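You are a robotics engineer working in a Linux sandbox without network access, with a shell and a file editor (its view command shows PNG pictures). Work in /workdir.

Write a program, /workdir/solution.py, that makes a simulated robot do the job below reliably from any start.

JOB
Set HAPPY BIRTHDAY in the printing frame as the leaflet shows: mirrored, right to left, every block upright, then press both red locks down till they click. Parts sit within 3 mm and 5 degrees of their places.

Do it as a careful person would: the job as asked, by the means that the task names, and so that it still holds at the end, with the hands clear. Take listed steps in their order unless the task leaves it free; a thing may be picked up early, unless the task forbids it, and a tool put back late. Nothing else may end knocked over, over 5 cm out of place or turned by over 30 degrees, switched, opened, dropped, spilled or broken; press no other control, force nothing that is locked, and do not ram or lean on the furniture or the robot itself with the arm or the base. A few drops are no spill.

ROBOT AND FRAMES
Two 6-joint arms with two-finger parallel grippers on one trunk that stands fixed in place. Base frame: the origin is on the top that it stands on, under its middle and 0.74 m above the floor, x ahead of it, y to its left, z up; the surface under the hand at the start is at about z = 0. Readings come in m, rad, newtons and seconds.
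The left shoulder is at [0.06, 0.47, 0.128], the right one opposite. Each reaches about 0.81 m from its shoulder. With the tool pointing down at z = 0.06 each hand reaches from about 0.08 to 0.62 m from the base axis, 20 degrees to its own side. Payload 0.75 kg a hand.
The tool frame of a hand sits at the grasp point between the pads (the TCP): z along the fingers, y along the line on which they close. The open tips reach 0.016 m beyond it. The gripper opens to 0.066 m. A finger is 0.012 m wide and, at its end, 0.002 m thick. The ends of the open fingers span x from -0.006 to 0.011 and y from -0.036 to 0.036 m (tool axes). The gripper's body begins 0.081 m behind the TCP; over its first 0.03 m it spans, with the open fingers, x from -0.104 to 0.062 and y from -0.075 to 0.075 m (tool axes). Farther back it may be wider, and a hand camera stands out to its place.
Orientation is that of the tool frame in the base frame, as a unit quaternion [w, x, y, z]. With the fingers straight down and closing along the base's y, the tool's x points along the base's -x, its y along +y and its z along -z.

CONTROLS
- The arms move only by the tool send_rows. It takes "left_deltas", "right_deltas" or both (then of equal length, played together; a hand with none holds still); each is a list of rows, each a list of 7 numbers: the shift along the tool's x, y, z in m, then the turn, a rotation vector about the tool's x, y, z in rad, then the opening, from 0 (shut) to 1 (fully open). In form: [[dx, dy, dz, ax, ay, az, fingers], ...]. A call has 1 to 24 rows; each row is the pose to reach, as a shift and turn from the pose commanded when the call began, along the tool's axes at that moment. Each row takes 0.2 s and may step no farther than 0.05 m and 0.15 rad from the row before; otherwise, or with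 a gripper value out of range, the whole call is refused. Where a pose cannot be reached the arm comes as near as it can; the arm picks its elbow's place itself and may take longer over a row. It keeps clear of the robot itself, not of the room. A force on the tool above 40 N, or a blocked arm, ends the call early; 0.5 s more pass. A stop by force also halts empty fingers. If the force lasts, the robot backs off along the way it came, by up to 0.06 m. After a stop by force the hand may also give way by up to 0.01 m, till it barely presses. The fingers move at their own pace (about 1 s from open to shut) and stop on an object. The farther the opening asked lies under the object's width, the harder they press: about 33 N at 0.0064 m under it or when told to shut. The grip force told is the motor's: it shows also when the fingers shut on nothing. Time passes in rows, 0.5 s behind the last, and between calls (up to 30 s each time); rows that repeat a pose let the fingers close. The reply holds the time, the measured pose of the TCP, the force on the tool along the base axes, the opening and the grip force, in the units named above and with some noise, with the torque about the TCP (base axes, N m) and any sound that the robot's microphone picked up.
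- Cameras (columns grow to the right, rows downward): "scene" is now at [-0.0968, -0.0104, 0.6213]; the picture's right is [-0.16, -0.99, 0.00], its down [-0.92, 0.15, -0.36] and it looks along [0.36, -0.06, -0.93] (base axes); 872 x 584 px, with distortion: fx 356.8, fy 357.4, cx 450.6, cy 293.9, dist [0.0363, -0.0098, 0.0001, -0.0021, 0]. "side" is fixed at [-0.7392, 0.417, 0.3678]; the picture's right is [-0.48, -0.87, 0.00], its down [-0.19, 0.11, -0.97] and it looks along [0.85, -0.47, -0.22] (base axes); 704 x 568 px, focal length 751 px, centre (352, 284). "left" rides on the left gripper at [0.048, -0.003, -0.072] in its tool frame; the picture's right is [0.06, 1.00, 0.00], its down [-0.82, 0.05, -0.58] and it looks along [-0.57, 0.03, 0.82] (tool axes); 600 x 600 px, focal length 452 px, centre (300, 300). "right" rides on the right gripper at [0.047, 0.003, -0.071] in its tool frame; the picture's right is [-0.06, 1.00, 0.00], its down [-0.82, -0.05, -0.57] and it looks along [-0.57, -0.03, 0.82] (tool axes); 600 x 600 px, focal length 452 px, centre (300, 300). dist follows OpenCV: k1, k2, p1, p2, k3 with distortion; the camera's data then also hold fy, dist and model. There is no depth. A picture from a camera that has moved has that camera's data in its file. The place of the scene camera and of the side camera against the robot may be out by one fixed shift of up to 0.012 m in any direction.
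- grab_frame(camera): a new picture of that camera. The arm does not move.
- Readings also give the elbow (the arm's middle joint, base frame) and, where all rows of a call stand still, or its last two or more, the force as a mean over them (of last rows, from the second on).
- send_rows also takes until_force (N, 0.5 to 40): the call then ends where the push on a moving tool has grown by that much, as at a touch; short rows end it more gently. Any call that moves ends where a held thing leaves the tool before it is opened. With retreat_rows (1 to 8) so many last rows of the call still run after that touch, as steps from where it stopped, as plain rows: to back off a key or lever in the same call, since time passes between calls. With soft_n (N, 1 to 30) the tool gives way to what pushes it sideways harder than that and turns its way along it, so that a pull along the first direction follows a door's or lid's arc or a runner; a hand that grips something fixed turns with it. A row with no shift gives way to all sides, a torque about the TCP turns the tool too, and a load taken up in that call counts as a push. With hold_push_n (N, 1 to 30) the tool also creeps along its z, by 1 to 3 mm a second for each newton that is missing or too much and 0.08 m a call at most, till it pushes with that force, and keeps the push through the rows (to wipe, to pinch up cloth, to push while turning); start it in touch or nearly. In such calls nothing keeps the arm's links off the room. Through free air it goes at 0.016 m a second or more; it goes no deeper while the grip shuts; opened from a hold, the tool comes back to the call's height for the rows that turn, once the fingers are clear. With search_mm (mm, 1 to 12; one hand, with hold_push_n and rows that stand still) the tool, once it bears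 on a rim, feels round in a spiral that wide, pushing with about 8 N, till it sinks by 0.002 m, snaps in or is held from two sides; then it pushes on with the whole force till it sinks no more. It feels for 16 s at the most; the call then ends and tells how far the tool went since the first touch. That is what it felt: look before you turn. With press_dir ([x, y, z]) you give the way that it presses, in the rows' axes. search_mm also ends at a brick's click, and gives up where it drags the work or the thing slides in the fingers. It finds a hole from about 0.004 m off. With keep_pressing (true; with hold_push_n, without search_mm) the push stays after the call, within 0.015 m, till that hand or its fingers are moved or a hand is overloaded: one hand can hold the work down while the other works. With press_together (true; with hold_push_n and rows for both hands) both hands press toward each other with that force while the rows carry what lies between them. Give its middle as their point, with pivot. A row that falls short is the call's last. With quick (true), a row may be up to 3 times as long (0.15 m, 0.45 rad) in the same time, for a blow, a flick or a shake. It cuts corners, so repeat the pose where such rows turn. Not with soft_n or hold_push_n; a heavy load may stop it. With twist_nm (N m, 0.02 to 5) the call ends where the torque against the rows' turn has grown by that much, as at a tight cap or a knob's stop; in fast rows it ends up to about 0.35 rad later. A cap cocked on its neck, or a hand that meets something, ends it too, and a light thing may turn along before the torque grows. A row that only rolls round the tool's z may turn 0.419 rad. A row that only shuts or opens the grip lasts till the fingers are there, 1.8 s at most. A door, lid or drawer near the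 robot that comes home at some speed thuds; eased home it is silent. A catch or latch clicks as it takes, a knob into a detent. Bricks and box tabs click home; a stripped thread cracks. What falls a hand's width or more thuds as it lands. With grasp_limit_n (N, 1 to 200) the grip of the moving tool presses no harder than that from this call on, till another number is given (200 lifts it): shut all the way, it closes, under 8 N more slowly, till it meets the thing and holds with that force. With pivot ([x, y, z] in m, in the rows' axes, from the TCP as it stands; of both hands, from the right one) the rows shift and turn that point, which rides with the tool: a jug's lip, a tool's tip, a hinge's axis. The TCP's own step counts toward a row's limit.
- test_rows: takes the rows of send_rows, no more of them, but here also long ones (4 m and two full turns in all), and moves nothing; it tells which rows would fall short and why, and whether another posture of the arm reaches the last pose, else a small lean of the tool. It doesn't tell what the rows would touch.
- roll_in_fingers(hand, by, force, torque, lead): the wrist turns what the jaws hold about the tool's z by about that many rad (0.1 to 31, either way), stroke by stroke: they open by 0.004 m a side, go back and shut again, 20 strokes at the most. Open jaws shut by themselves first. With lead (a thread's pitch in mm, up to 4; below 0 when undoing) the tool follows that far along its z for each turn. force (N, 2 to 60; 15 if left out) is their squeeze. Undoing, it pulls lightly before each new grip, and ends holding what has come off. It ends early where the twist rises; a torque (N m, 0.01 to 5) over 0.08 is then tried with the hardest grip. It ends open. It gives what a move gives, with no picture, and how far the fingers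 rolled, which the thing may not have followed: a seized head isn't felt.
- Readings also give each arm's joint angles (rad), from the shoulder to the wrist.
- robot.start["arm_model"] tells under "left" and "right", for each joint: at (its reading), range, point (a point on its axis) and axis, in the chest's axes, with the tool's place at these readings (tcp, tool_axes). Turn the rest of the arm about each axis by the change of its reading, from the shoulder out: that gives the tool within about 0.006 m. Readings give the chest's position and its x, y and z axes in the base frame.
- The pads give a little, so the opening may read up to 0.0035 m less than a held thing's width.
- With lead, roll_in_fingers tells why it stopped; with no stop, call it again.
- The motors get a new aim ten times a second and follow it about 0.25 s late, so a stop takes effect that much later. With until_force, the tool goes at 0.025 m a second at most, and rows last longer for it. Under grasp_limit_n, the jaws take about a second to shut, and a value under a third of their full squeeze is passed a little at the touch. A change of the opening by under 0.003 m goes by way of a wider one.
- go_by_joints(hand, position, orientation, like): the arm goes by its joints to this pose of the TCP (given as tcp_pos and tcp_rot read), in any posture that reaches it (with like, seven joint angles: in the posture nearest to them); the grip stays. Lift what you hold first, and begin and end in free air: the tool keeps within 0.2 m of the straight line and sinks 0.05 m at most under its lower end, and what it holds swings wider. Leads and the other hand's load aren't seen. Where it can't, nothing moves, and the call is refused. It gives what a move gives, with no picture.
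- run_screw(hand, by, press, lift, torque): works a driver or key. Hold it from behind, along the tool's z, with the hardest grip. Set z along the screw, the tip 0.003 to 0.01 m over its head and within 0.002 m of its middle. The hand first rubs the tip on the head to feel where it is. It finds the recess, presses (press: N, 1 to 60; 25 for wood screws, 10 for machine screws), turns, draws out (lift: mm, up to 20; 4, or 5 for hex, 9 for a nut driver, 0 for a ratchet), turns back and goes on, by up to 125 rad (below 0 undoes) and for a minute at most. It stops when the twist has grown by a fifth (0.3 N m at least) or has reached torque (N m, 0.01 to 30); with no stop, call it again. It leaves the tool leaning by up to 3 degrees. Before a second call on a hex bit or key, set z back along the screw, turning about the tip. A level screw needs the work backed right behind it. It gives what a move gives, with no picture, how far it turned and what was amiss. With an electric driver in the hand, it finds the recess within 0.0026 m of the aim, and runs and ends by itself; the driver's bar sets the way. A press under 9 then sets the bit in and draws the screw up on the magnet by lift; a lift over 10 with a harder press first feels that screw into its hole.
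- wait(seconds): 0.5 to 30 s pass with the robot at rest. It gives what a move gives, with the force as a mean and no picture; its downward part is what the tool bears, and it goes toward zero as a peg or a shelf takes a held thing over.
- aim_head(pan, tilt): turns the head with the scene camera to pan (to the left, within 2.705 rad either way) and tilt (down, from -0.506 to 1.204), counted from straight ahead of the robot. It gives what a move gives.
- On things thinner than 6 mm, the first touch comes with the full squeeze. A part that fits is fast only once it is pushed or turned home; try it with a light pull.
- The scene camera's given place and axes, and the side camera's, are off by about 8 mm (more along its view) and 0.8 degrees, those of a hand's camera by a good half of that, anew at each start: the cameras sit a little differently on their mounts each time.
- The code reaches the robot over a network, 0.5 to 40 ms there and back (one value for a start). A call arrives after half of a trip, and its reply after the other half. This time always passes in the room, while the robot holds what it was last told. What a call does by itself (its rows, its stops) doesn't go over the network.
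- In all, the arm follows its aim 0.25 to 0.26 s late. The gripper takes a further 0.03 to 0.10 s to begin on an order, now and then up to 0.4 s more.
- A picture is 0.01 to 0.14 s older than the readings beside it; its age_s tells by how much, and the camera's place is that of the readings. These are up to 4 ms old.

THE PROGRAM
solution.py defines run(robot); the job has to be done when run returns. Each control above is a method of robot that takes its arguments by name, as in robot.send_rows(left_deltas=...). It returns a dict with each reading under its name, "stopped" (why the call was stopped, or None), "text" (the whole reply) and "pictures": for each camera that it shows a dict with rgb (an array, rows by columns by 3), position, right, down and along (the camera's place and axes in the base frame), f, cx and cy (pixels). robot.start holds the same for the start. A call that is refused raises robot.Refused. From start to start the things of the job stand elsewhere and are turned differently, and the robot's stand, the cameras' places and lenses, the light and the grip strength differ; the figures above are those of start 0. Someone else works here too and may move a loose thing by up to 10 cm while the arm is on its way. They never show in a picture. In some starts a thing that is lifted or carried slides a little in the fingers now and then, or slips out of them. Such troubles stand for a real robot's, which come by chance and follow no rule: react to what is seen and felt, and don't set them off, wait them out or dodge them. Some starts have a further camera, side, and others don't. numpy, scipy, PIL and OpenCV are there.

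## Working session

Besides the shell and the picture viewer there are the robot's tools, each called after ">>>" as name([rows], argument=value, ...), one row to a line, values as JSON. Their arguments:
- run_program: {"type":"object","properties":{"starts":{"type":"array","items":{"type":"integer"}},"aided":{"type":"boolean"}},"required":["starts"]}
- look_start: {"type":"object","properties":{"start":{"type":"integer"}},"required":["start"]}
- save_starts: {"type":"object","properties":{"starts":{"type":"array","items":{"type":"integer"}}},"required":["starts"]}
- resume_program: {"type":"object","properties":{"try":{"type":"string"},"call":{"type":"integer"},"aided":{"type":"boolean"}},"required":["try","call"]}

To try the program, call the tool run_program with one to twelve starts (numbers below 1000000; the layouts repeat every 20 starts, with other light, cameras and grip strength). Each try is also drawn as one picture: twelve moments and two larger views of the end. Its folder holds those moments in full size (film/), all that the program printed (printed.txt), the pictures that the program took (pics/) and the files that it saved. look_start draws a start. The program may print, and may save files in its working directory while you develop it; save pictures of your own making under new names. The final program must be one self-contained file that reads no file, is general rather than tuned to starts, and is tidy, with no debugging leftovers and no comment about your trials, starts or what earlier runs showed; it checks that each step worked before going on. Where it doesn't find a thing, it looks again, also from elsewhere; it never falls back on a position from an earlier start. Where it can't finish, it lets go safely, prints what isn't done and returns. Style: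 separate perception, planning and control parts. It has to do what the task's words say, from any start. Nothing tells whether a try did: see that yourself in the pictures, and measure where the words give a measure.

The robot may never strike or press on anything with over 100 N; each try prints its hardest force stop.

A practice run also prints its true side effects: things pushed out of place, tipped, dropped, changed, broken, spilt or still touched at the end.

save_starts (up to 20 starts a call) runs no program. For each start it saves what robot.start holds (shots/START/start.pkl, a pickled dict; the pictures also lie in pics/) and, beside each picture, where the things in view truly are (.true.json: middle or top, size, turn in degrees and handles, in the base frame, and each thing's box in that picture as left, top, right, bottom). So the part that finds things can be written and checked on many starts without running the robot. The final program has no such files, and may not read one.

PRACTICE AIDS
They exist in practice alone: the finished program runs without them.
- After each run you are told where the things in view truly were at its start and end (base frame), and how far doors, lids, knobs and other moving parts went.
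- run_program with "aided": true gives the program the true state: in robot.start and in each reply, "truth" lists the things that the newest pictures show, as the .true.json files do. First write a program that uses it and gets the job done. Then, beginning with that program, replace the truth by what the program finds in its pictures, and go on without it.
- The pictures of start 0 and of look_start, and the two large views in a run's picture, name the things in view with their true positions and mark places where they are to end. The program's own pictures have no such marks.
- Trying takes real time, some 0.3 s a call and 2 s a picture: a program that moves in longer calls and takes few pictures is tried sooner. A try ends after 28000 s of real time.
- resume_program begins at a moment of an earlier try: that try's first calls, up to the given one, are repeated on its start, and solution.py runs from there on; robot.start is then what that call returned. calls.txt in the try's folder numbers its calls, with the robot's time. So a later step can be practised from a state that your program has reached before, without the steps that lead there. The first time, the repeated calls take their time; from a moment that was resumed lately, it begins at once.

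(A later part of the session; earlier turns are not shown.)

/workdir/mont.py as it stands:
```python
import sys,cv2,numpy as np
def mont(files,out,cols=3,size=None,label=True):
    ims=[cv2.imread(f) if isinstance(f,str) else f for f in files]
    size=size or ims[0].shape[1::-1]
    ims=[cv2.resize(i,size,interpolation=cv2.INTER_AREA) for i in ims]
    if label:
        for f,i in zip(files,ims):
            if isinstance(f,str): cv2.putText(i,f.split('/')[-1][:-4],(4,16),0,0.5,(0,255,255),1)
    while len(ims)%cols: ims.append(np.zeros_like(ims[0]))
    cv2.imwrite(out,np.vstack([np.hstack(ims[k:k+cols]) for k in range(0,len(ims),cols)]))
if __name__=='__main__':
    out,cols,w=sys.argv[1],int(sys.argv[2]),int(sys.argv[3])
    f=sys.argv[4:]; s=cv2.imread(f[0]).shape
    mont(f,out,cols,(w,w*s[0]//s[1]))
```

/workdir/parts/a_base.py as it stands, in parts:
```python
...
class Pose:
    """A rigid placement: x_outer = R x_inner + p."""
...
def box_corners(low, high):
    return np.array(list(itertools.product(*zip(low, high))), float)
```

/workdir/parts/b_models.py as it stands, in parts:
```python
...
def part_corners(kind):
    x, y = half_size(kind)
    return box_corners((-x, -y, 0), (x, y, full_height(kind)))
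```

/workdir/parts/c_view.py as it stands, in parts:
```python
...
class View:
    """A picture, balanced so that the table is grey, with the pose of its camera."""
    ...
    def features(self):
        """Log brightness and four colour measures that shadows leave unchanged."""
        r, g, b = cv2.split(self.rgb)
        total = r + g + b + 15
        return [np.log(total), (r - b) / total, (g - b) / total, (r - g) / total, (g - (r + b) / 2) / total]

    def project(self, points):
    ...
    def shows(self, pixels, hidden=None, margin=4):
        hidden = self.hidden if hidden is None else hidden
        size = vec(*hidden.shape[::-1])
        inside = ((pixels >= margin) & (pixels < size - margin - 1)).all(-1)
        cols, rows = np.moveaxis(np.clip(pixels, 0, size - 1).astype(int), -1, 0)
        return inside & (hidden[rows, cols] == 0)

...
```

```bash
cd /workdir; cat parts/c_view.py; cat kin.py; cat t8.py; cat t14.py
```

```text
# ======================================================================================================
# Perception: pictures and the fitting of edge models
# ======================================================================================================

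LIGHT, WOOD, YELLOW, RED, GREEN = range(5)
LEAST_CONTRAST = vec(0.015, 0.012, 0.02, 0.025, 0.003)


def camera_pose(picture):
    axes = np.array([picture["right"], picture["down"], picture["along"]]).T
    return Pose(Rotation.from_matrix(axes).as_matrix(), 1000 * np.array(picture["position"]))


class View:
    """A picture, balanced so that the table is grey, with the pose of its camera."""

    def __init__(self, picture, pose=None, white=(1.0, 1.0, 1.0)):
        self.rgb = picture["rgb"].astype(np.float32) / np.float32(white)
        self.pose = camera_pose(picture) if pose is None else pose
        self.focal = vec(picture["f"], picture.get("fy", picture["f"]))
        self.centre = vec(picture["cx"], picture["cy"]) - 0.5
        self.distortion = picture.get("dist")
        self.hidden = np.zeros(self.rgb.shape[:2], np.uint8)

    @cached_property
    def features(self):
        """Log brightness and four colour measures that shadows leave unchanged."""
        r, g, b = cv2.split(self.rgb)
        total = r + g + b + 15
        return [np.log(total), (r - b) / total, (g - b) / total, (r - g) / total, (g - (r + b) / 2) / total]

    def project(self, points):
        local = self.pose.inv(points)
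        flat = local[..., :2] / np.maximum(local[..., 2:], 1.0)
        if self.distortion is not None:
            k1, k2, p1, p2, k3 = self.distortion
            x, y = flat[..., 0], flat[..., 1]
            r2 = np.minimum(x * x + y * y, 3.0)
            gain = 1 + k1 * r2 + k2 * r2 ** 2 + k3 * r2 ** 3
            flat = np.stack([x * gain + 2 * p1 * x * y + p2 * (r2 + 2 * x * x),
                             y * gain + 2 * p2 * x * y + p1 * (r2 + 2 * y * y)], -1)
        return flat * self.focal + self.centre

    def shows(self, pixels, hidden=None, margin=4):
        hidden = self.hidden if hidden is None else hidden
        size = vec(*hidden.shape[::-1])
        inside = ((pixels >= margin) & (pixels < size - margin - 1)).all(-1)
        cols, rows = np.moveaxis(np.clip(pixels, 0, size - 1).astype(int), -1, 0)
        return inside & (hidden[rows, cols] == 0)

    def hiding(self, solids, grow=4):
        """The hidden pixels together with the outlines of some convex solids."""
        hidden = self.hidden.copy()
        for corners in solids:
            hull = cv2.convexHull(np.clip(self.project(corners), -5000, 5000).astype(np.int32))
            cv2.fillConvexPoly(hidden, hull, 1)
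            cv2.polylines(hidden, [hull], True, 1, 2 * grow + 1)
        return hidden

    def sample(self, image, points, hidden=None):
        """Values of an image at a 2-D array of world points, and which of them are in sight."""
        pixels = np.clip(self.project(points), -5000, 5000).astype(np.float32)
        values = cv2.remap(image, pixels, None, cv2.INTER_LINEAR, borderMode=cv2.BORDER_REPLICATE)
        return values, self.shows(pixels, hidden, margin=0)


class Edges:
    """Points on the edges of a model, each with the colour measure that changes across it.

    A sign of +1 says that the measure rises toward the outer side, -1 that it falls, 0 either.
    """

    def __init__(self):
        self.rows = []

    def add(self, points, along, outward, feature, sign, weight=1.0):
        points = np.atleast_2d(points)
        columns = [points, along, outward, [feature, sign, weight]]
        self.rows.append(np.hstack([np.broadcast_to(c, points.shape) for c in columns]))

    def line(self, start, end, outward, feature, sign, spacing, weight=1.0, inset=1.0):
        start, end = np.array(start, float), np.array(end, float)
        length = np.linalg.norm(end - start)
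        count = max(1, round((length - 2 * inset) / spacing))
        steps = inset + (np.arange(count) + 0.5) / count * (length - 2 * inset)
        along = (end - start) / length
        self.add(start + steps[:, None] * along, along, outward, feature, sign, weight)

    @property
    def table(self):
        return np.vstack(self.rows) if self.rows else np.zeros((0, 12))


@dataclass
class Fit:
    pose: Pose
    seen: np.ndarray         # edge points in sight, counted by colour measure
    matched: np.ndarray      # of those, the ones that lie on an edge of the picture
    information: np.ndarray  # about a step of the pose in its own axes

    def support(self, *features):
        features = list(features) or slice(None)
        return self.matched[features].sum() / max(self.seen[features].sum(), 1)


def edge_profiles(view, table, pose, reach, hidden):
    """For the edge points in sight: their rows, pixels, normals and the contrast along those normals."""
    pixels = view.project(pose(table[:, 0:3]))
    visible = view.shows(pixels, hidden)
    table, pixels = table[visible], pixels[visible]
    along = unit(view.project(pose(table[:, 0:3] + 0.1 * table[:, 3:6])) - pixels)
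    normals = np.stack([along[:, 1], -along[:, 0]], 1)
    outward = view.project(pose(table[:, 0:3] + 0.1 * table[:, 6:9])) - pixels
    normals *= np.where((outward * normals).sum(1) < 0, -1, 1)[:, None]
    offsets = np.arange(-reach - 3, reach + 3.1, 0.5)
    grid = (pixels[:, None, None] + offsets[:, None, None] * normals[:, None, None]
            + np.arange(-2, 3)[:, None] * along[:, None, None])
    values = np.zeros(grid.shape[:2])
    for feature in np.unique(table[:, 9]).astype(int):
        own = table[:, 9] == feature
        values[own] = map_coordinates(view.features[feature], [grid[own, ..., 1], grid[own, ..., 0]],
                                      order=1, mode="nearest").mean(2) / LEAST_CONTRAST[feature]
    slope = 2 * gaussian_filter1d(values, 1.6, axis=1, order=1)[:, 5:-5]
    contrast = np.where(table[:, 10:11] == 0, abs(slope), slope * table[:, 10:11])
    return table, pixels, normals, offsets[5:-5], contrast


def find_edges(view, table, pose, reach, hidden):
    """As edge_profiles, but with the offset of the best edge on each normal (nan if there is none)."""
    table, pixels, normals, offsets, contrast = edge_profiles(view, table, pose, reach, hidden)
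    before, here, after = contrast[:, :-2], contrast[:, 1:-1], contrast[:, 2:]
    peaks = np.where((here >= before) & (here > after) & (here > 1), here, 0)
    best = np.argmax(peaks * np.exp(-0.5 * (offsets[1:-1] / reach) ** 2), 1)
    a, b, c, peak = (x[np.arange(len(table)), best] for x in (before, here, after, peaks))
    found = offsets[1:-1][best] + 0.25 * (a - c) / np.minimum(a - 2 * b + c, -1e-9)
    return table, pixels, normals, np.where(peak > 0, found, np.nan)


def fit_edges(view, model, pose, spread, reaches, hidden=None, expected=None):
    """Move a model until its edges lie on those of the picture.

    model(eye, reach) gives the edges that a camera at eye (in the model's axes) can rely on. spread
    says how far the pose may lie from the expected one: a shift and a turn in the model's own axes.
    """
    expected = pose if expected is None else expected
    prior = np.diag(np.asarray(spread, float) ** -2)
    nudges = [Pose.from_step(step) for step in 1e-4 * np.eye(6)]
    for reach in reaches:
        table = model(pose.inv(view.pose.p), reach).table
        table, pixels, normals, found = find_edges(view, table, pose, reach, hidden)
        have = ~np.isnan(found)
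        points, normals, weight = table[have, :3], normals[have], table[have, 11]
        targets = (pixels[have] * normals).sum(1) + found[have]

        def misses(trial):
            return (view.project(trial(points)) * normals).sum(1) - targets

        for scale in np.maximum(reach * vec(0.8, 0.4, 0.25, 0.15, 0.12), 0.5):
            miss = misses(pose)
            jacobian = np.stack([(misses(pose @ nudge) - miss) * 1e4 for nudge in nudges], 1)
            weighted = jacobian.T * weight / (1 + (miss / scale) ** 2) ** 2 / max(1.0, scale) ** 2
            information = weighted @ jacobian
            pull = weighted @ miss + prior @ (expected.inv @ pose).step
            pose = pose @ Pose.from_step(-np.linalg.solve(information + prior, pull))
    features = table[:, 9].astype(int)
    matched = features[have][abs(misses(pose)) < 1.2]
    return Fit(pose, np.bincount(features, minlength=5), np.bincount(matched, minlength=5), information)

import numpy as np
from scipy.spatial.transform import Rotation as Rot
J=[0,1,3,4,5,6]
def q2R(q): return Rot.from_quat([q[1],q[2],q[3],q[0]]).as_matrix()
class Kin:
    def __init__(s,start,side):
        m=start['arm_model'][side];c=np.array(start['chest position'])
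        s.at=np.array(m['at'])[J];s.pt=(np.array(m['point'])[J]+c)*1000;s.ax=np.array(m['axis'])[J];s.ax/=np.linalg.norm(s.ax,axis=1)[:,None]
        s.p=(np.array(m['tcp'])+c)*1000;s.R=Rot.from_matrix(np.array(m['tool_axes']).T).as_matrix()
    def fk(s,q):
        R=np.eye(3);t=np.zeros(3);pts=[];axs=[]
        for a,p,d in zip(s.ax,s.pt,q-s.at):
            pts.append(R@p+t);axs.append(R@a)
            r=Rot.from_rotvec(a*d).as_matrix();t=t+R@(p-r@p);R=R@r
        p=R@s.p+t;axs=np.array(axs);pts=np.array(pts)
        return p,R@s.R,np.vstack([np.cross(axs,p-pts).T,axs.T]),pts,axs
    def ik(s,p,R,q):
        q=q.copy()
        for _ in range(20):
            a,b,Jm,*_=s.fk(q);e=np.r_[p-a,Rot.from_matrix(R@b.T).as_rotvec()]
            q+=np.linalg.solve(Jm,e)
            if abs(e).max()<1e-7:break
        return q
import pickle,sys
for f in('a_base','c_view'):exec(open(f'parts/{f}.py').read())
np.set_printoptions(precision=2,suppress=True,linewidth=200)
import fitlib
G=dict(ox=58.,oy=105.,top=16.,bx0=-55.,bx1=-45.,by=50.,bz=16.6,dy=81.,dx=25.,dr=4.,dz=8.,cx=25.,cw=13.,cl=89.,cz=15.,fz=8.)
def fmodel(eye,reach,G=G,ids=None):
    e=Edges()
    def mark(n):
        if ids is not None: ids.extend([n]*(len(e.table)-len(ids)))
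    def rect(x0,x1,y0,y1,z):
        return [((x1,y0,z),(x1,y1,z),vec(1,0,0)),((x0,y0,z),(x0,y1,z),vec(-1,0,0)),((x0,y1,z),(x1,y1,z),vec(0,1,0)),((x0,y0,z),(x1,y0,z),vec(0,-1,0))]
    def wid(a,b,o,h): # apparent width in px of a wall facing o
        m=(np.array(a)+b)/2;d=eye-m;near=np.clip(eye,np.minimum(a,b),np.maximum(a,b))
        return 451*h*(d@o)/max(d[2],1)/np.linalg.norm(eye-near)
    for k,(a,b,o) in enumerate(rect(G['bx0'],G['bx1'],-G['by'],G['by'],G['bz'])):
        e.line(a,b,o,YELLOW if reach>4 else LIGHT,-1,3 if k<2 else 1.2,2);mark('bar%d'%k)
    an=np.arange(12)*np.pi/6;o=np.c_[np.cos(an),np.sin(an),0*an]
    for s in(1,-1):e.add(vec(s*G['dx'],G['dy'],G['dz'])+G['dr']*o,np.cross(UP,o),o,RED,-1,2);mark('dot')
    if reach>9:return e
    for k,(a,b,o) in enumerate(rect(-G['ox'],G['ox'],-G['oy'],G['oy'],G['top'])):
        w=wid(a,b,o,16)
        if w<-1:e.line(a,b,o,LIGHT,0,4);mark('outL%d'%k);e.line(a,b,o,GREEN,1,4,.5);mark('outG%d'%k)
        elif w>4:e.line(a,b,o,LIGHT,-1,4);mark('outS%d'%k)
    if reach>4:return e
    for s in(1,-1):
        x=s*G['cx']
        for k,((a,b,o),(a2,b2,_)) in enumerate(zip(rect(x-G['cw'],x+G['cw'],-G['cl'],G['cl'],G['cz']),rect(x-G['cw'],x+G['cw'],-G['cl'],G['cl'],G['fz']))):
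            w=wid(a,b,-o,7)
            if w>3.5:e.line(a,b,o,LIGHT,1,4,.5);mark('rim%d'%k);e.line(a2,b2,o,LIGHT,-1,4,.5);mark('floor%d'%k)
            elif w<-1:e.line(a,b,o,LIGHT,1,4,.01);mark('occ%d'%k)
    return e
def whiteof(L,side):
    im=[e for e in L if e['kind']=='pic' and e['side']==side][0]['pic']['rgb'];v=np.median(im[80:200,250:350].reshape(-1,3),0);return v/v.mean()
if __name__=='__main__':
  out=[]
  for run,(fx,fy,fa) in (('003_start0',(161,1,-1)),('003_start3',(156,1,-7))):
    L=pickle.load(open(f'runs/{run}/log.pkl','rb'))
    for side in('left','right'):
        mask=fitlib.fingermask(L,side).astype(np.uint8);wh=whiteof(L,side);F0=Pose.at(fx,fy,0,fa*DEG)
        es=[e for e in L[1:] if e['kind']=='pic' and e['side']==side and e['tag'].startswith('frame')]
        corr=None
        for e in [es[8 if side=='left' else 5]]+es:
            v=View(e['pic'],white=wh);v.hidden=mask
            if corr is None:f=fit_edges(v,fmodel,F0,[8,8,5,.04,.04,.05],(45,30,15,8,6,3,2))
            else:
                c=Pose(corr[0]@v.pose.R,v.pose.p+corr[1]);f=fit_edges(v,fmodel,v.pose@c.inv@F0,[3,3,3,.02,.02,.02],(15,8,6,3,2))
            c=F0@f.pose.inv@v.pose
            if corr is None:corr=(c.R@v.pose.R.T,c.p-v.pose.p);print(run,side,corr[1],rotvec_of(corr[0])/DEG,wh);continue
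            d=v.pose.error_to(c)
            if abs(d[:3]-corr[1]).max()>1.5 or f.support()<.6:print('  ',d[:3],d[3:]/DEG,f.seen,f.matched)
            out.append(dict(run=run,side=side,e=e,wh=wh,mask=mask,pose=f.pose))
  # joint refinement of the geometry
  free=['top','bx0','bx1','by','bz','dy','dx','dr','dz','cx','cw','cl','cz','fz','oy'];G['top']=16.;free.remove('top')
  for it in range(3):
    H=np.eye(len(free))*1.;g=np.zeros(len(free));stats={}
    for o in out:
        v=View(o['e']['pic'],white=o['wh']);v.hidden=o['mask']
        o['pose']=pose=fit_edges(v,fmodel,o['pose'],[3,3,3,.02,.02,.02],(3,2)).pose;eye=pose.inv(v.pose.p);ids=[]
        T=fmodel(eye,2,G,ids).table;vis=v.shows(v.project(pose(T[:,:3])))
        t,px,n,fd=find_edges(v,T,pose,2,None);ok=~np.isnan(fd);ids=np.array(ids)[vis]
        for k,x in zip(ids,fd):stats.setdefault(k,[]).append(x)
        pr=lambda P,ps:(v.project(ps(P[vis][ok]))*n[ok]).sum(1);b=pr(T[:,:3],pose)
        Jp=np.stack([(pr(T[:,:3],pose@Pose.from_step(s))-b)*1e4 for s in 1e-4*np.eye(6)],1)
        Jg=[]
        for k in free:
            T2=fmodel(eye,2,{**G,k:G[k]+1e-5}).table;Jg.append((pr(T2[:,:3],pose)-b)*1e5 if len(T2)==len(T) else b*0)
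        Jg=np.stack(Jg,1);w=t[ok,11]/(1+(fd[ok]/.7)**2)
        A=(Jp.T*w)@Jp+np.diag(np.array([3,3,3,.02,.02,.02])**-2);B=(Jp.T*w)@Jg;Ai=np.linalg.inv(A)
        H+=(Jg.T*w)@Jg-B.T@Ai@B;g+=(Jg.T*w)@fd[ok]-B.T@Ai@((Jp.T*w)@fd[ok])
    for k,d in zip(free,np.linalg.solve(H,g)):G[k]+=d
    print({k:round(float(x),2) for k,x in G.items()})
  for k in sorted(stats):x=np.array(stats[k]);print(k,len(x),'found %.2f med %.2f mad %.2f'%(np.mean(~np.isnan(x)),np.nanmedian(x),np.nanmedian(abs(x-np.nanmedian(x)))),end=' | ')
  pickle.dump(out,open('frameviews3.pkl','wb'))
import pickle
for f in('a_base','b_models','c_view'):exec(open(f'parts/{f}.py').read())
np.set_printoptions(precision=2,suppress=True,linewidth=200)
from mont import mont
def sides(x,y):
    return [(vec(x,-y,0),vec(x,y,0),vec(1,0,0)),(vec(-x,-y,0),vec(-x,y,0),vec(-1,0,0)),(vec(-x,y,0),vec(x,y,0),vec(0,1,0)),(vec(-x,-y,0),vec(x,-y,0),vec(0,-1,0))]
def gmodel(kind,H=20.):
    def model(eye,reach):
        e=Edges();P,N=glyph_outline(kind);top=P+23*UP;d=eye-top;facing=(d*N).sum(1)>0
        pts=np.where(facing[:,None],P+H*UP,top);par=d/d[:,2:]*(23-H)
        free=np.ones(len(P),bool)
        for f in(0,.33,.66,1):free&=~on_glyph(kind,P+N*.8+np.where(facing[:,None],par*f,-par*f))
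        x,y=half_size(kind);land=P+N*.5-np.where(facing[:,None],0,par);free&=(abs(land[:,0])<x)&(abs(land[:,1])<y)
        e.add(pts[free],np.cross(UP,N[free]),N[free],LIGHT,1);return e
    return model
if __name__=='__main__':
  B=pickle.load(open('blockviews.pkl','rb'));ims={};
  for b in B:
    if b['tag'] in('tray','lock'):continue
    name=CANDLES if 'candle' in b['tag'] else b['tag'].split()[1].upper()
    s=1 if b['side']=='left' else -1;c=b['p'][:2]*1000-[5*s,2*s]
    t=min([t for t in b['truth'] if 'block' in t['name']],key=lambda t:np.linalg.norm(np.array(t['centre'][:2])*1000-c))
    if name not in'EL':P=Pose.at(*(np.array(t['centre'][:2])*1000),8,(t['yaw']+90)*DEG)
    elif b['run']=='003_start3':P=Pose.at(c[0]+5,c[1]-5,8,-3.2*DEG if name=='E' else 3.3*DEG)
    else:continue
    v=View(b['pic'],b['cam'],b['wh']);f=fit_edges(v,gmodel(name),P,[2,2,2,.003,.003,.05],(10,6,3,2))
    print(b['run'][-1],name,(P.inv@f.pose).step*[1,1,1,57,57,57],f.seen[0],f.matched[0])
    u0=v.project(f.pose([0,0,15])).astype(int)-[70,80];im=cv2.resize(np.clip(v.rgb[u0[1]:u0[1]+160,u0[0]:u0[0]+140,::-1]*1.3,0,255).astype(np.uint8),None,fx=2.8,fy=2.8,interpolation=cv2.INTER_CUBIC)
    tp=lambda p:tuple(np.round(((v.project(f.pose(p))-u0+.5)*2.8-.5)*16).astype(int))
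    for p in gmodel(name)(f.pose.inv(v.pose.p),2).table[:,:3]:cv2.circle(im,tp(p),16,(0,255,0),-1,cv2.LINE_AA,4)
    for a,c,o in sides(*half_size(name)):
        for z in(0,20):
            for k in np.linspace(0,1,7):cv2.circle(im,tp(a+(c-a)*k+z*UP),16,(255,255,0),-1,cv2.LINE_AA,4)
    ims[name]=im
  mont(list(ims.values()),'v/a.png',4)
```

```bash
cd /workdir; cat solution.py; cat t11.py; cat t12.py; cat mont.py; cat fitlib.py | head -80
```

```text
import numpy as np, pickle, time
from scipy.spatial.transform import Rotation as Rot
np.set_printoptions(precision=4,suppress=True,linewidth=200)
LOG=[]
def q2R(q): return Rot.from_quat([q[1],q[2],q[3],q[0]]).as_matrix()
def down(yaw,tilt=0):
    return Rot.from_euler('z',yaw,degrees=True).as_matrix()@np.diag([-1.,1,-1])@Rot.from_euler('y',tilt,degrees=True).as_matrix()
class Arm:
    def __init__(s,robot,side):
        s.r=robot;s.side=side;s.p=np.array(robot.start[side+'_tcp_pos']);s.R=down(0);s.g=1.
    def go(s,p,R=None,g=None,step=0.04,hold=0,tag='',**kw):
        g=s.g if g is None else g; R=s.R if R is None else R
        d=s.R.T@(np.array(p)-s.p); w=Rot.from_matrix(s.R.T@R).as_rotvec()
        n=int(max(1,np.ceil(np.linalg.norm(d)/step),np.ceil(np.linalg.norm(w)/0.13)))
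        rows=[list(d*k/n)+list(w*k/n)+[g] for k in range(1,n+1)]
        rows+=[rows[-1]]*hold
        r=s.r.send_rows(**{s.side+'_deltas':rows},**kw)
        s.p=np.array(p);s.R=R;s.g=g;s.last={k:v for k,v in r.items() if k not in('pictures','truth')}
        LOG.append(dict(kind='move',side=s.side,p=s.p,R=R,g=g,r=s.last,tag=tag))
        return r
    def wait(s,t,tag=''):
        r=s.r.wait(seconds=t);s.last={k:v for k,v in r.items() if k not in('pictures','truth')}
        LOG.append(dict(kind='wait',side=s.side,p=s.p,R=s.R,g=s.g,r=s.last,tag=tag))
    def look(s,tag=''):
        t=time.time();r=s.r.grab_frame(camera=s.side)
        LOG.append(dict(kind='pic',side=s.side,p=s.p,R=s.R,g=s.g,r=s.last,tag=tag,pic=r['pictures'][s.side],dt=time.time()-t))
def run(robot):
    rng=np.random.default_rng(1)
    truth=robot.start['truth'];print(type(truth))
    things=truth['things'] if isinstance(truth,dict) else truth
    LOG.append(dict(kind='start',r={k:v for k,v in robot.start.items()}))
    for side,sg in (('left',1),('right',-1)):
        A=Arm(robot,side);Y=-90*sg
        A.go([0.3,0.45*sg,0.22],down(0),hold=1)
        for g in (1,0.7,0.38,0.15):
            A.go(A.p,g=g,hold=1);A.look('fing')
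        A.go([0.2,0.25*sg,0.17],down(Y),g=1,hold=1)
        A.go([0.15,0.29*sg,0.17],down(Y),hold=1);A.look('tray')
        bl=[t for t in things if 'block' in t['name'] and t['centre'][1]*sg>0]
        pos=[(t['name'],t['centre']) for t in bl]
        pos+=[('lock',[0.055,0.18,0]),('letter e',[0.175,0.18,0]),('letter l',[0.235,0.24,0])] if sg>0 else [('lock',[0.12,-0.295,0])]
        for n,c in pos:
            A.go([c[0]+0.005*sg,c[1]+0.002*sg,0.068],down(Y),hold=1);A.look(n)
        for k in range(14):
            p=[0.16+rng.uniform(-.04,.04),0.02*sg+rng.uniform(-.07,.07),rng.uniform(0.05,0.14)]
            A.go(p,down(Y+rng.uniform(-20,20),rng.uniform(-10,10)),hold=1);A.look('frame')
        p0=np.array([0.16,0.03*sg,0.07])
        A.go(p0,down(Y),hold=1,tag='step');A.look('frame_step')
        for k in range(4):A.wait(1,tag='step')
        for ax in range(3):
            for d in (2,4,6,8,10,12,10,8,6,4,2,0,-2,-4,-6):
                p=p0.copy();p[ax]+=d/1000;A.go(p,tag='step%d'%ax)
                if d in(12,-6):A.look('frame_step')
            A.go(p0,tag='step');A.look('frame_step')
        A.go([0.2,0.3*sg,0.2],down(Y))
    pickle.dump(LOG,open('log.pkl','wb'))
import pickle
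for f in('a_base','c_view'):exec(open(f'parts/{f}.py').read())
np.set_printoptions(precision=2,suppress=True,linewidth=200)
def mount(s): return Pose(Rotation.from_euler('ZYZ',[180-3.43*s,35.08,-90],degrees=True).as_matrix(),vec(47.5,-3*s,-71.2))
data=[]
for i in range(20):
    d=pickle.load(open(f'shots/{i}/start.pkl','rb'))
    for side,s in(('left',1),('right',-1)):
        if side=='left' and i in(2,6,14,19):continue
        data.append(((i,s),66.,d['pictures'][side]))
for i in(0,3):
    for e in pickle.load(open(f'runs/003_start{i}/log.pkl','rb')):
        if e['kind']=='pic' and e['tag']=='fing' and e['g']<1:data.append(((i,1 if e['side']=='left' else -1),66*e['g'],e['pic']))
def lines(pic):
    v=View(pic);g=cv2.GaussianBlur(pic['rgb'].astype(np.float32).mean(2),(0,0),1);bg=np.percentile(g[150:320,100:500],75);fg=np.percentile(g,8)
    out=[]
    for th in(.45,):
      m=(g<fg+(bg-fg)*th).astype(np.uint8);m[:150]=0;m=cv2.morphologyEx(m,cv2.MORPH_OPEN,np.ones((3,3)))
      cs=sorted(cv2.findContours(m,cv2.RETR_EXTERNAL,cv2.CHAIN_APPROX_NONE)[0],key=cv2.contourArea)[-2:];cs.sort(key=lambda c:c[:,0,0].mean())
      for c,sg in zip(cs,(-1,1)):
        c=c[:,0].astype(float);A=c[np.argmin(c[:,1]+sg*.6*c[:,0])];near=c[(c[:,1]>A[1]+15)&(c[:,1]<A[1]+60)]
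        d1=c[(abs(c[:,1]-A[1]-150)<1)];D=d1[np.argmin(sg*d1[:,0])];n=unit(D-A);n=vec(n[1],-n[0])*-sg*np.sign(n[1]);near=near[abs((near-A)@n)<30];B=near[np.argmax((near-A)@n)]
        e1=c[(abs(c[:,0]-A[0]-sg*90)<1)];E=e1[np.argmin(e1[:,1])];A1=A+[sg*6,0]
        L=[]
        for a,b in((E,A1),(A,B),(B,D)):
            t=unit(b-a);nn=vec(t[1],-t[0])*(1 if sg<0 else -1);ps=a+np.linspace(.15,.85,14)[:,None]*(b-a)
            import fitlib
            off,st=fitlib.search(pic['rgb'].astype(np.float32).mean(2),ps,nn+0*ps,4,np.ones(14));L.append(ps+off[:,None]*nn)
        out.append(L)
    return out
obs=[];keys=[]
for k,w,pic in data:
    try:L=lines(pic)
    except Exception as ex:print(k,w,ex);continue
    if k not in keys:keys.append(k)
    obs.append((keys.index(k),k[1],w,L))
X0=vec(10,10,-5, 5.5,1.5,16, 5.5,0,16, -5.5,0,16, -10,0,-20)
def res(x,o):
    P=x[:15].reshape(5,3);j,s,w,L=o;d=x[15+6*j:21+6*j];cam=Pose(turn(d[3:])@mount(s).R,mount(s).p+d[:3]).inv;r=[]
    for sg,Ls in zip((-1,1),L):
        Q=(P+[0,w/2,0])*[1,sg,1];c=cam(Q);u=451.5*c[:,:2]/c[:,2:]+299.5
        for (a,b),pts in zip(((0,1),(2,3),(3,4)),Ls):
            t=unit(u[b]-u[a]);r.append((pts-u[a])@vec(t[1],-t[0]))
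    return np.concatenate(r)
sig=np.r_[[20,20,.01, .01,3,.01,.01,1,.01,5,1,5,20,3,.01],np.tile([2,2,2,.005,.005,.005],len(keys))]
x0=np.r_[X0,np.zeros(6*len(keys))]
from scipy.sparse import lil_matrix
def allres(x):
    P=x[:15].reshape(5,3)
    return np.r_[np.concatenate([res(x,o) for o in obs])/.6,(x-x0)/sig]
x0[0:3]=[12,14,-10];sig[3]=sig[6]=5;sig[5]=sig[8]=5
S=lil_matrix((84*len(obs)+len(x0),len(x0)));S[:,:15]=1
for i,o in enumerate(obs):S[84*i:84*i+84,15+6*o[0]:21+6*o[0]]=1
for i in range(len(x0)):S[84*len(obs)+i,i]=1
def tie(x):
    x=x.copy();x[3]=x[6];x[5]=x[8];return x
x=x0

for sc in (30,15,8,4,2,1,1,.6,.6,.6):
    H=np.diag(sig**-2.);g=(x-x0)/sig**2
    for o in obs:
        r=res(tie(x),o);idx=list(range(15))+list(range(15+6*o[0],21+6*o[0]));Jm=[]
        for i in idx:
            y=x.copy();y[i]+=1e-5;Jm.append((res(tie(y),o)-r)/1e-5)
        Jm=np.array(Jm);w=1/(1+(r/sc)**2)**2/sc**2;H[np.ix_(idx,idx)]+=(Jm*w)@Jm.T;g[idx]+=(Jm*w)@r
    x=x-np.linalg.solve(H,g)
x=tie(x)
print(x[:15].reshape(5,3));D=x[15:].reshape(-1,6)*[1,1,1,1/DEG,1/DEG,1/DEG]
print('rms',np.array([np.median(abs(res(x,o))) for o in obs]))
for s in(1,-1):
    m=np.array([k[1]==s for k in keys]);print(s,D[m].mean(0),D[m].std(0),abs(D[m]).max(0))
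for k in((0,1),(0,-1),(3,1),(3,-1)):print(k,D[keys.index(k)])
from t8 import *
from kin import Kin,J
G.update(bx0=-54.2,bx1=-45,by=50.2,bz=16.45,dy=80.85,dx=25,dz=7.35,dr=3.92,cw=12.85,cl=88.8,cz=15.5,fz=7.5)
def mount(s): return Pose(Rotation.from_euler('ZYZ',[180-3.43*s,35.08,-90],degrees=True).as_matrix(),vec(47.5,-3*s,-71.2))
MD={('003_start0','left'):[2.18,4.21,2.93,0,.09,-.35],('003_start0','right'):[3.53,1.36,.91,.25,-.02,.22],('003_start3','left'):[-5.09,-5.05,-1.44,.18,.41,.05],('003_start3','right'):[5.11,3.2,-1.14,-.07,.09,.16]}
out=pickle.load(open('frameviews3.pkl','rb'));FR={'003_start0':(161,1,-1),'003_start3':(156,1,-7)}
blocks=[]
for (run,side),md in MD.items():
    L=pickle.load(open(f'runs/{run}/log.pkl','rb'));K=Kin(L[0]['r'],side);s=1 if side=='left' else -1;M0=mount(s);md=np.array(md)
    M=Pose(turn(md[3:]*DEG)@M0.R,M0.p+md[:3]-[0,0,.7]);os_=[o for o in out if (o['run'],o['side'])==(run,side)]
    def qof(e):
        T=camera_pose(e['pic'])@M0.inv;return K.ik(T.p,T.R,np.array(e['r'][side+'_joint angles'])[J])
    for o in os_:
        v=View(o['e']['pic'],white=o['wh']);v.hidden=o['mask'];f=fit_edges(v,fmodel,o['pose'],[3,3,3,.02,.02,.02],(3,2))
        o['cam']=f.pose.inv@v.pose;o['q']=qof(o['e']);o['W']=np.linalg.cholesky(np.linalg.inv(np.linalg.inv(f.information+np.eye(6)*1e-3)+np.diag([.1]*3+[.0007]*3)**2)).T;o['f']=f
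    def cam(x,q):
        p,R,*_=K.fk(q+x[:6]);return Pose(R,p)@Pose.from_step(x[9:15])@M
    fx,fy,fa=FR[run]
    def rs(x,o):return (o['cam']@cam(x,o['q']).inv@Pose.at(fx+x[6],fy+x[7],0,fa*DEG+x[8])).step
    sig=np.r_[[.03]*6,.4,.4,.3*DEG,[.7]*3,[.002]*3]
    x=least_squares(lambda x:np.r_[np.concatenate([o['W']@rs(x,o) for o in os_]),x/sig],np.zeros(15),x_scale=sig).x
    E=np.array([(cam(x,o['q'])@M.inv).error_to(Pose.at(fx+x[6],fy+x[7],0,fa*DEG+x[8])@o['cam']@M.inv)*[1,1,1,1/DEG,1/DEG,1/DEG] for o in os_])
    print(run,side,'dq',x[:6]/DEG,'fr',x[6:8],x[8]/DEG,'mnt',x[9:12],x[12:]/DEG,'\n   rms',np.sqrt((E**2).mean(0)),'max',abs(E).max(0))
    for e in L[1:]:
        if e['kind']=='pic' and e['side']==side and not e['tag'].startswith(('frame','fing')):
            blocks.append(dict(run=run,side=side,tag=e['tag'],pic=e['pic'],cam=cam(x,qof(e)),wh=os_[0]['wh'],mask=os_[0]['mask'],p=e['p'],truth=L[0]['r']['truth']))
pickle.dump(blocks,open('blockviews.pkl','wb'))
from mont import mont
ims=[]
for b in blocks:
    if b['run']!='003_start3' or b['tag']=='tray':continue
    s=1 if b['side']=='left' else -1;c=b['p'][:2]*1000-[5*s,2*s]
    t=min([t for t in b['truth'] if 'block' in t['name']],key=lambda t:np.linalg.norm(np.array(t['centre'][:2])*1000-c))
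    if np.linalg.norm(np.array(t['centre'][:2])*1000-c)<5:P=Pose.at(*(np.array(t['centre'][:2])*1000),31,(t['yaw']+90)*DEG)
    else:P=Pose.at(c[0]+(5 if s>0 else 0),c[1]-(5 if s>0 else 0),31,0)
    v=View(b['pic'],b['cam'],b['wh']);Y,X=np.meshgrid(np.arange(22,-22,-1/7),np.arange(19,-19,-1/7))
    im=v.sample(v.rgb,P(np.stack([X,Y,0*X],-1)))[0][...,::-1];im=np.clip(im*1.2,0,255).astype(np.uint8).copy();cv2.drawMarker(im,(154,133),(0,0,255),0,20);ims.append(im)
mont(ims,'v/a.png',5)
import sys,cv2,numpy as np
def mont(files,out,cols=3,size=None,label=True):
    ims=[cv2.imread(f) if isinstance(f,str) else f for f in files]
    size=size or ims[0].shape[1::-1]
    ims=[cv2.resize(i,size,interpolation=cv2.INTER_AREA) for i in ims]
    if label:
        for f,i in zip(files,ims):
            if isinstance(f,str): cv2.putText(i,f.split('/')[-1][:-4],(4,16),0,0.5,(0,255,255),1)
    while len(ims)%cols: ims.append(np.zeros_like(ims[0]))
    cv2.imwrite(out,np.vstack([np.hstack(ims[k:k+cols]) for k in range(0,len(ims),cols)]))
if __name__=='__main__':
    out,cols,w=sys.argv[1],int(sys.argv[2]),int(sys.argv[3])
    f=sys.argv[4:]; s=cv2.imread(f[0]).shape
    mont(f,out,cols,(w,w*s[0]//s[1]))
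import numpy as np,cv2
from scipy.spatial.transform import Rotation as Rot
from scipy.ndimage import map_coordinates, gaussian_filter1d
F=451.5
def rv(v): return Rot.from_rotvec(v).as_matrix()
def Rz(d): return Rot.from_euler('z',d,degrees=True).as_matrix()
def campose(pic): return Rot.from_matrix(np.array([pic['right'],pic['down'],pic['along']]).T).as_matrix(),np.array(pic['position'])*1000
def proj(R,C,P):
    c=(P-C)@R; return F*c[...,:2]/c[...,2:]+299.5
def feats(rgb):
    x=rgb.astype(np.float32)
    l=np.log(x.mean(2)+8)
    s=x.sum(2)+24
    return dict(l=l,y=(x[...,0]+x[...,1]-2*x[...,2])/s,r=(2*x[...,0]-x[...,1]-x[...,2])/s, lin=x.mean(2))
def search(img,u,n,rad,sign,tw=2):
    t=np.stack([-n[:,1],n[:,0]],1);s=np.arange(-rad-3,rad+3.01,0.5);w=np.arange(-tw,tw+1)
    p=u[:,None,None]+s[None,:,None,None]*n[:,None,None]+w[None,None,:,None]*t[:,None,None]
    v=map_coordinates(img,[p[...,1],p[...,0]],order=1,mode='nearest').mean(2)
    g=gaussian_filter1d(v,1.6,axis=1,order=1)*2
    g=(g*sign[:,None] if sign is not None else abs(g))[:,5:-5];s=s[5:-5]
    k=np.argmax(g[:,1:-1],1)+1;i=np.arange(len(u));a,b,c=g[i,k-1],g[i,k],g[i,k+1]
    ok=(b>=a)&(b>=c)
    return s[k]+0.25*(a-c)/np.minimum(a-2*b+c,-1e-9),b*ok
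def fingermask(L,side):
    ims=np.array([e['pic']['rgb'].mean(2) for e in L if e['kind']=='pic' and e['side']==side and e['g']==1])
    m=(np.percentile(ims,80,axis=0)<60).astype(np.uint8)
    m=cv2.morphologyEx(m,cv2.MORPH_CLOSE,np.ones((25,25)))
    return cv2.dilate(m,np.ones((13,13)))>0
```

View /workdir/start0/pics/000_scene.png

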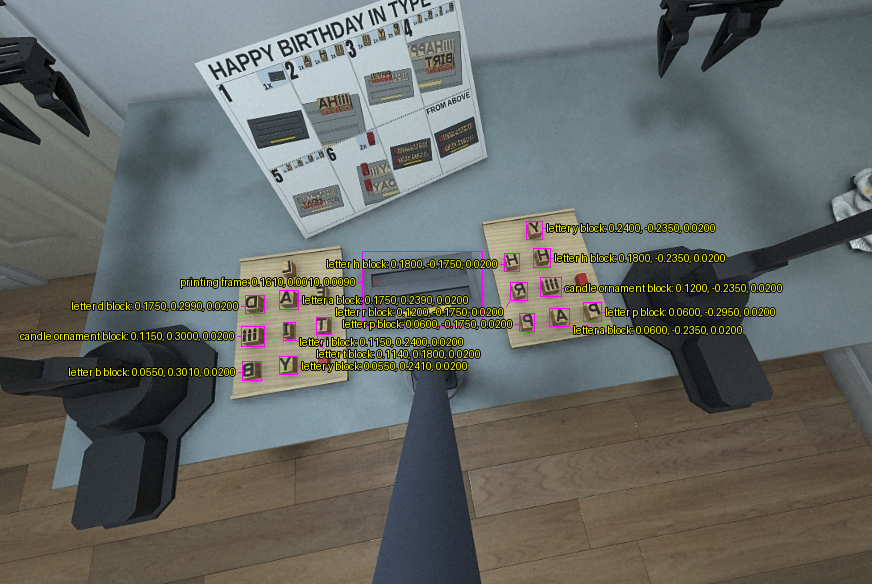

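```bash
cd /workdir; ls runs/003_start0 runs/003_start0/pics | head -30; cat shots/0/pics/*scene.true.json | head -80; python3 -c "
import pickle
B=pickle.load(open('blockviews.pkl','rb'))
" 2>&1 | tail -1
```

```text
runs/003_start0:
calls.txt
film
film.png
log.pkl
pics
printed.txt
solution.py

runs/003_start0/pics:
000_left.json
000_left.png
000_right.json
000_right.png
000_scene.json
000_scene.png
000_side.json
000_side.png
003_left.json
003_left.png
005_left.json
005_left.png
007_left.json
007_left.png
010_left.json
010_left.png
013_left.json
013_left.png
016_left.json
016_left.png
{"time_s": 0.0, "things": [{"name": "printing frame", "centre": [0.161, 0.001, 0.009], "size": [0.21, 0.116, 0.017], "yaw": -91.0, "tilt": 0, "foot_top_z": [0.0, 0.017], "box": [362, 251, 482, 326]}, {"name": "candle ornament block", "centre": [0.12, -0.235, 0.02], "size": [0.028, 0.025, 0.023], "yaw": -90.0, "tilt": 0, "foot_top_z": [0.008, 0.031], "box": [540, 277, 561, 296]}, {"name": "letter h block", "centre": [0.18, -0.175, 0.02], "size": [0.021, 0.025, 0.023], "yaw": -88.0, "tilt": 0, "foot_top_z": [0.008, 0.031], "box": [504, 253, 519, 271]}, {"name": "letter a block", "centre": [0.175, 0.239, 0.02], "size": [0.023, 0.025, 0.023], "yaw": -93.0, "tilt": 0, "foot_top_z": [0.008, 0.031], "box": [279, 290, 298, 309]}, {"name": "letter p block", "centre": [0.06, -0.175, 0.02], "size": [0.019, 0.025, 0.023], "yaw": -94.0, "tilt": 0, "foot_top_z": [0.008, 0.031], "box": [519, 313, 534, 331]}, {"name": "letter p block", "centre": [0.06, -0.295, 0.02], "size": [0.019, 0.025, 0.023], "yaw": -87.0, "tilt": 0, "foot_top_z": [0.008, 0.031], "box": [583, 302, 601, 321]}, {"name": "letter y block", "centre": [0.24, -0.235, 0.02], "size": [0.022, 0.025, 0.023], "yaw": -88.0, "tilt": 0, "foot_top_z":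 [0.008, 0.031], "box": [526, 221, 542, 239]}, {"name": "candle ornament block", "centre": [0.115, 0.3, 0.02], "size": [0.028, 0.025, 0.023], "yaw": -91.0, "tilt": 0, "foot_top_z": [0.008, 0.031], "box": [241, 326, 264, 346]}, {"name": "letter b block", "centre": [0.055, 0.301, 0.02], "size": [0.02, 0.025, 0.023], "yaw": -87.0, "tilt": 0, "foot_top_z": [0.008, 0.031], "box": [242, 361, 261, 380]}, {"name": "letter i block", "centre": [0.115, 0.24, 0.02], "size": [0.012, 0.025, 0.023], "yaw": -90.0, "tilt": 0, "foot_top_z": [0.008, 0.031], "box": [283, 322, 295, 340]}, {"name": "letter r block", "centre": [0.12, -0.175, 0.02], "size": [0.02, 0.025, 0.023], "yaw": -84.0, "tilt": 0, "foot_top_z": [0.008, 0.031], "box": [510, 282, 527, 300]}, {"name": "letter t block", "centre": [0.114, 0.18, 0.02], "size": [0.02, 0.025, 0.023], "yaw": -94.0, "tilt": 0, "foot_top_z": [0.008, 0.031], "box": [316, 317, 331, 334]}, {"name": "letter h block", "centre": [0.18, -0.235, 0.02], "size": [0.021, 0.025, 0.023], "yaw": -89.0, "tilt": 0, "foot_top_z": [0.008, 0.031], "box": [533, 248, 550, 267]}, {"name": "letter d block", "centre": [0.175, 0.299, 0.02], "size": [0.022, 0.025, 0.023], "yaw": -91.0, "tilt": 0, "foot_top_z": [0.008, 0.031], "box": [245, 295, 264, 313]}, {"name": "letter a block", "centre": [0.06, -0.235, 0.02], "size": [0.023, 0.025, 0.023], "yaw": -92.0, "tilt": 0, "foot_top_z": [0.008, 0.031], "box": [549, 308, 569, 326]}, {"name": "letter y block", "centre": [0.055, 0.241, 0.02], "size": [0.022, 0.025, 0.023], "yaw": -90.0, "tilt": 0, "foot_top_z": [0.008, 0.031], "box": [279, 356, 297, 374]}]}
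```

```bash
cd /workdir; cat > t15.py <<'E'
import pickle
for f in('a_base','b_models','c_view'):exec(open(f'parts/{f}.py').read())
from mont import mont
B=pickle.load(open('blockviews.pkl','rb'))
ims=[b['pic']['rgb'][...,::-1].copy() for b in B if b['tag']=='lock']
ims+=[b['pic']['rgb'][...,::-1].copy() for b in B if b['tag']=='tray'][:2]
mont(ims,'v/a.png',3)
E
python3 t15.py; ls start0/pics; python3 -c "
import cv2
a=cv2.imread('/workdir/shots/0/pics/000_scene.png');print(a.shape)
cv2.imwrite('/workdir/v/b.png',cv2.resize(a[0:250,180:500],None,fx=4,fy=4,interpolation=cv2.INTER_CUBIC))"
```

```text
000_left.json
000_left.png
000_right.json
000_right.png
000_scene.json
000_scene.png
000_side.json
000_side.png
(584, 872, 3)
```

View /workdir/v/a.png

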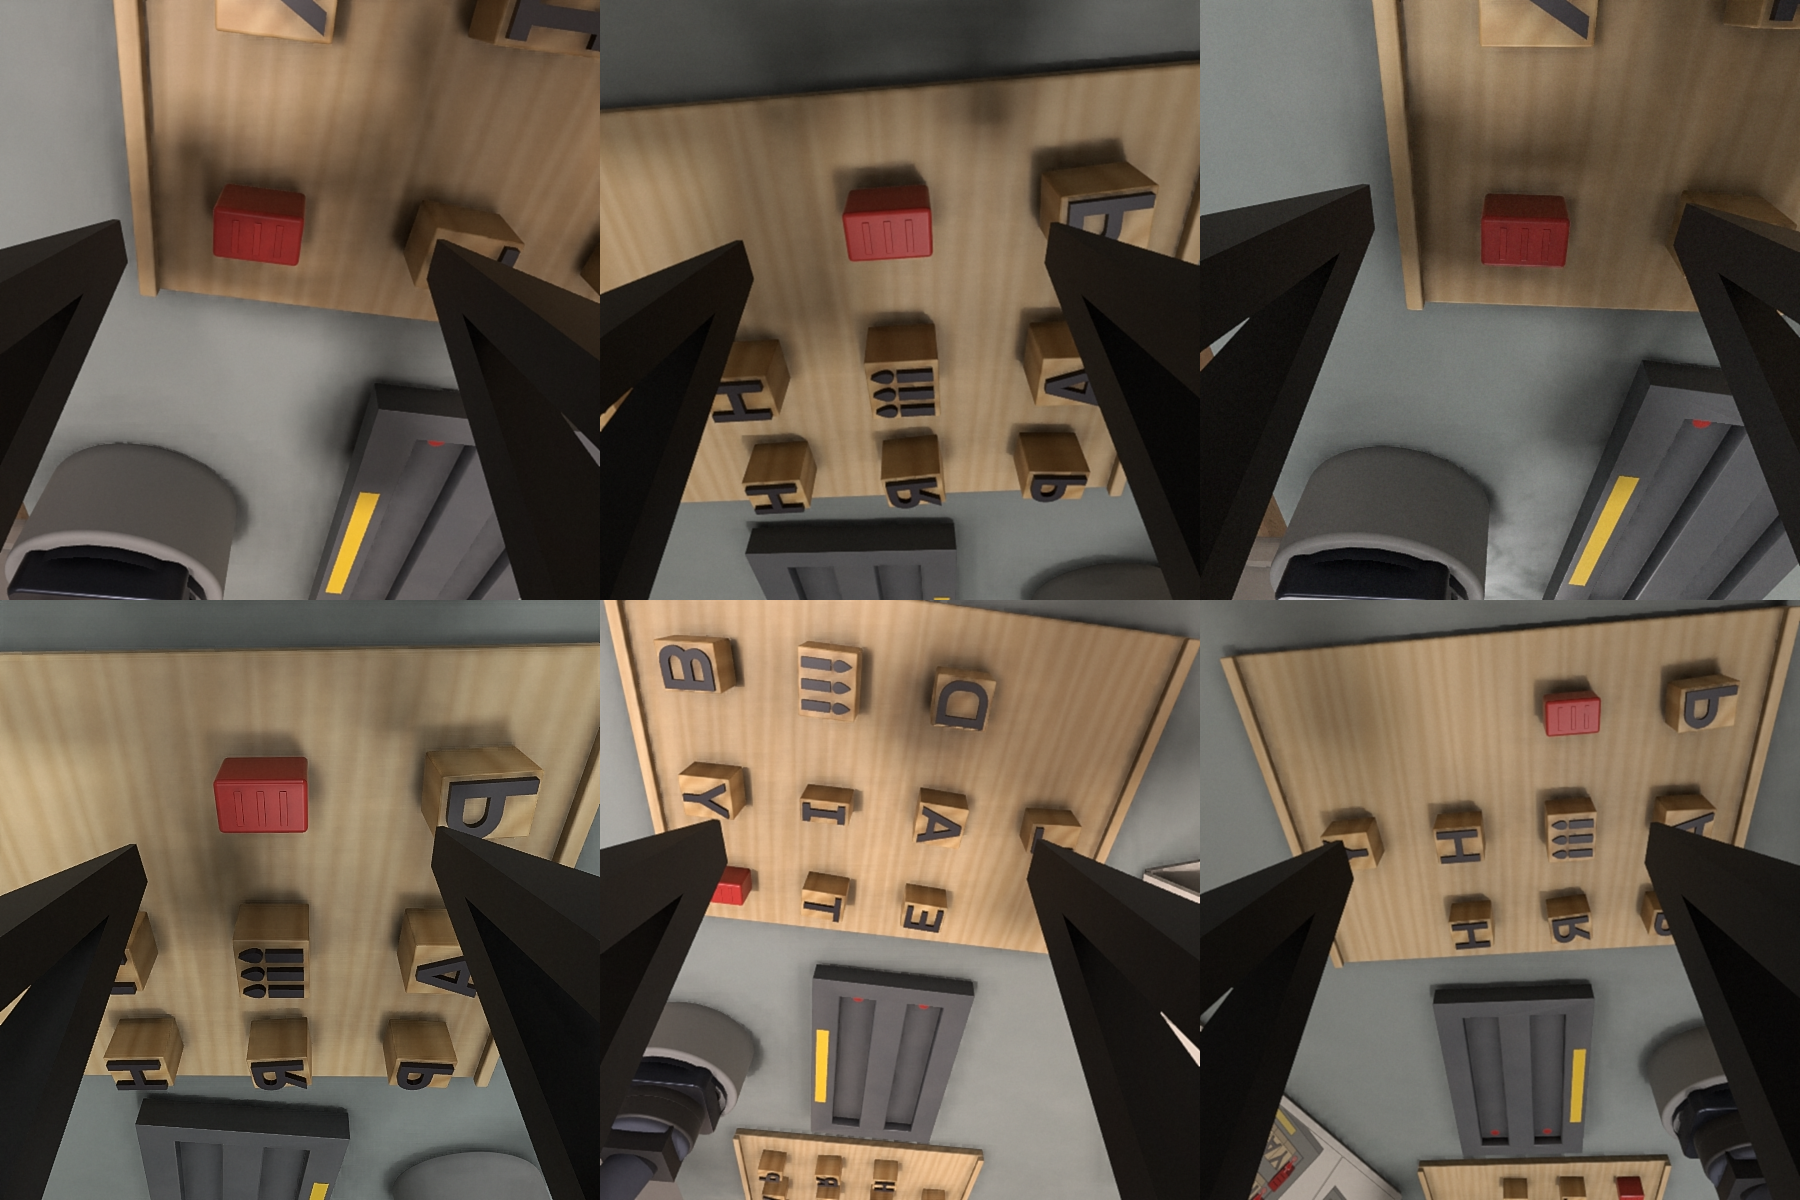

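```bash
cd /workdir; cat > t15.py <<'E'
import pickle
for f in('a_base','b_models','c_view'):exec(open(f'parts/{f}.py').read())
np.set_printoptions(precision=2,suppress=True,linewidth=200)
from mont import mont
B=pickle.load(open('blockviews.pkl','rb'));ims=[];obs=[]
def redmask(v):return cv2.GaussianBlur(v.features[RED],(0,0),.7)
sph=np.array([[np.cos(a)*np.cos(b),np.sin(a)*np.cos(b),np.sin(b)] for a in np.arange(16)*np.pi/8 for b in np.arange(-4,5)*np.pi/8])
def hull(v,x,d):
    r=d[3];C=box_corners((-d[0]/2+r,-d[1]/2+r,r),(d[0]/2-r,d[1]/2-r,d[2]-r));P=(C[:,None]+r*sph).reshape(-1,3)
    return v.project(Pose.at(x[0],x[1],8+x[3],x[2])(P))
dirs=np.array([[np.cos(a),np.sin(a)] for a in np.arange(72)*np.pi/36])
for b in B:
    v=View(b['pic'],b['cam'],b['wh']);s=1 if b['side']=='left' else -1;c=vec(55,180,8) if s>0 else vec(120,-295,8)
    if not np.all(v.shows(v.project(Pose.at(*c)(part_corners(LOCK)*1.4)),b['mask'])):continue
    f=redmask(v);big=cv2.resize(f,None,fx=4,fy=4,interpolation=cv2.INTER_CUBIC);u=v.project(c+9*UP)
    m=(big>.27).astype(np.uint8);n,lab=cv2.connectedComponents(m);k=lab[int(u[1]*4),int(u[0]*4)]
    if k==0:continue
    pts=(np.argwhere(lab==k)[:,::-1]+.5)/4-.5;obs.append((v,(pts@dirs.T).max(0),c,b))
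print(len(obs))
def res(x):return np.r_[np.concatenate([(hull(v,x[4+4*i:8+4*i],x[:4])@dirs.T).max(0)-h for i,(v,h,c,b) in enumerate(obs)]),x[7::4]*3]
x=least_squares(res,np.r_[25,16,18,1,np.concatenate([[c[0],c[1],0,0] for _,_,c,_ in obs])],loss='soft_l1').x
print(x[:4],x[4:].reshape(-1,4),np.median(abs(res(x))))
for i,(v,h,c,b) in enumerate(obs):
  if b['tag']=='lock':
    u0=v.project(c+9*UP).astype(int)-70;im=cv2.resize(np.clip(v.rgb[u0[1]:u0[1]+140,u0[0]:u0[0]+140,::-1]*1.5,0,255).astype(np.uint8),None,fx=5,fy=5,interpolation=cv2.INTER_CUBIC)
    y=x[4+4*i:8+4*i];P=Pose.at(y[0],y[1],8+y[3],y[2])
    for p in box_corners((-x[0]/2,-x[1]/2,0),(x[0]/2,x[1]/2,x[2])):cv2.circle(im,tuple(((v.project(P(p))-u0+.5)*5).astype(int)),3,(0,255,0),-1)
    ims.append(im)
mont(ims,'v/a.png',2)
E
python3 t15.py
```

```text
8
[24.28 14.58 19.69  1.59] [[  53.76  180.84   -0.01   -0.08]
 [  54.12  180.27   -0.01   -0.36]
 [  54.09  180.8    -0.01    0.22]
 [  54.09  180.97   -0.01    0.95]
 [ 118.65 -295.32    0.      0.06]
 [  60.12  174.66   -0.01   -0.66]
 [  59.72  175.03    0.      0.45]
 [  60.07  174.03    0.02   -0.22]] 0.2107741518984767
```

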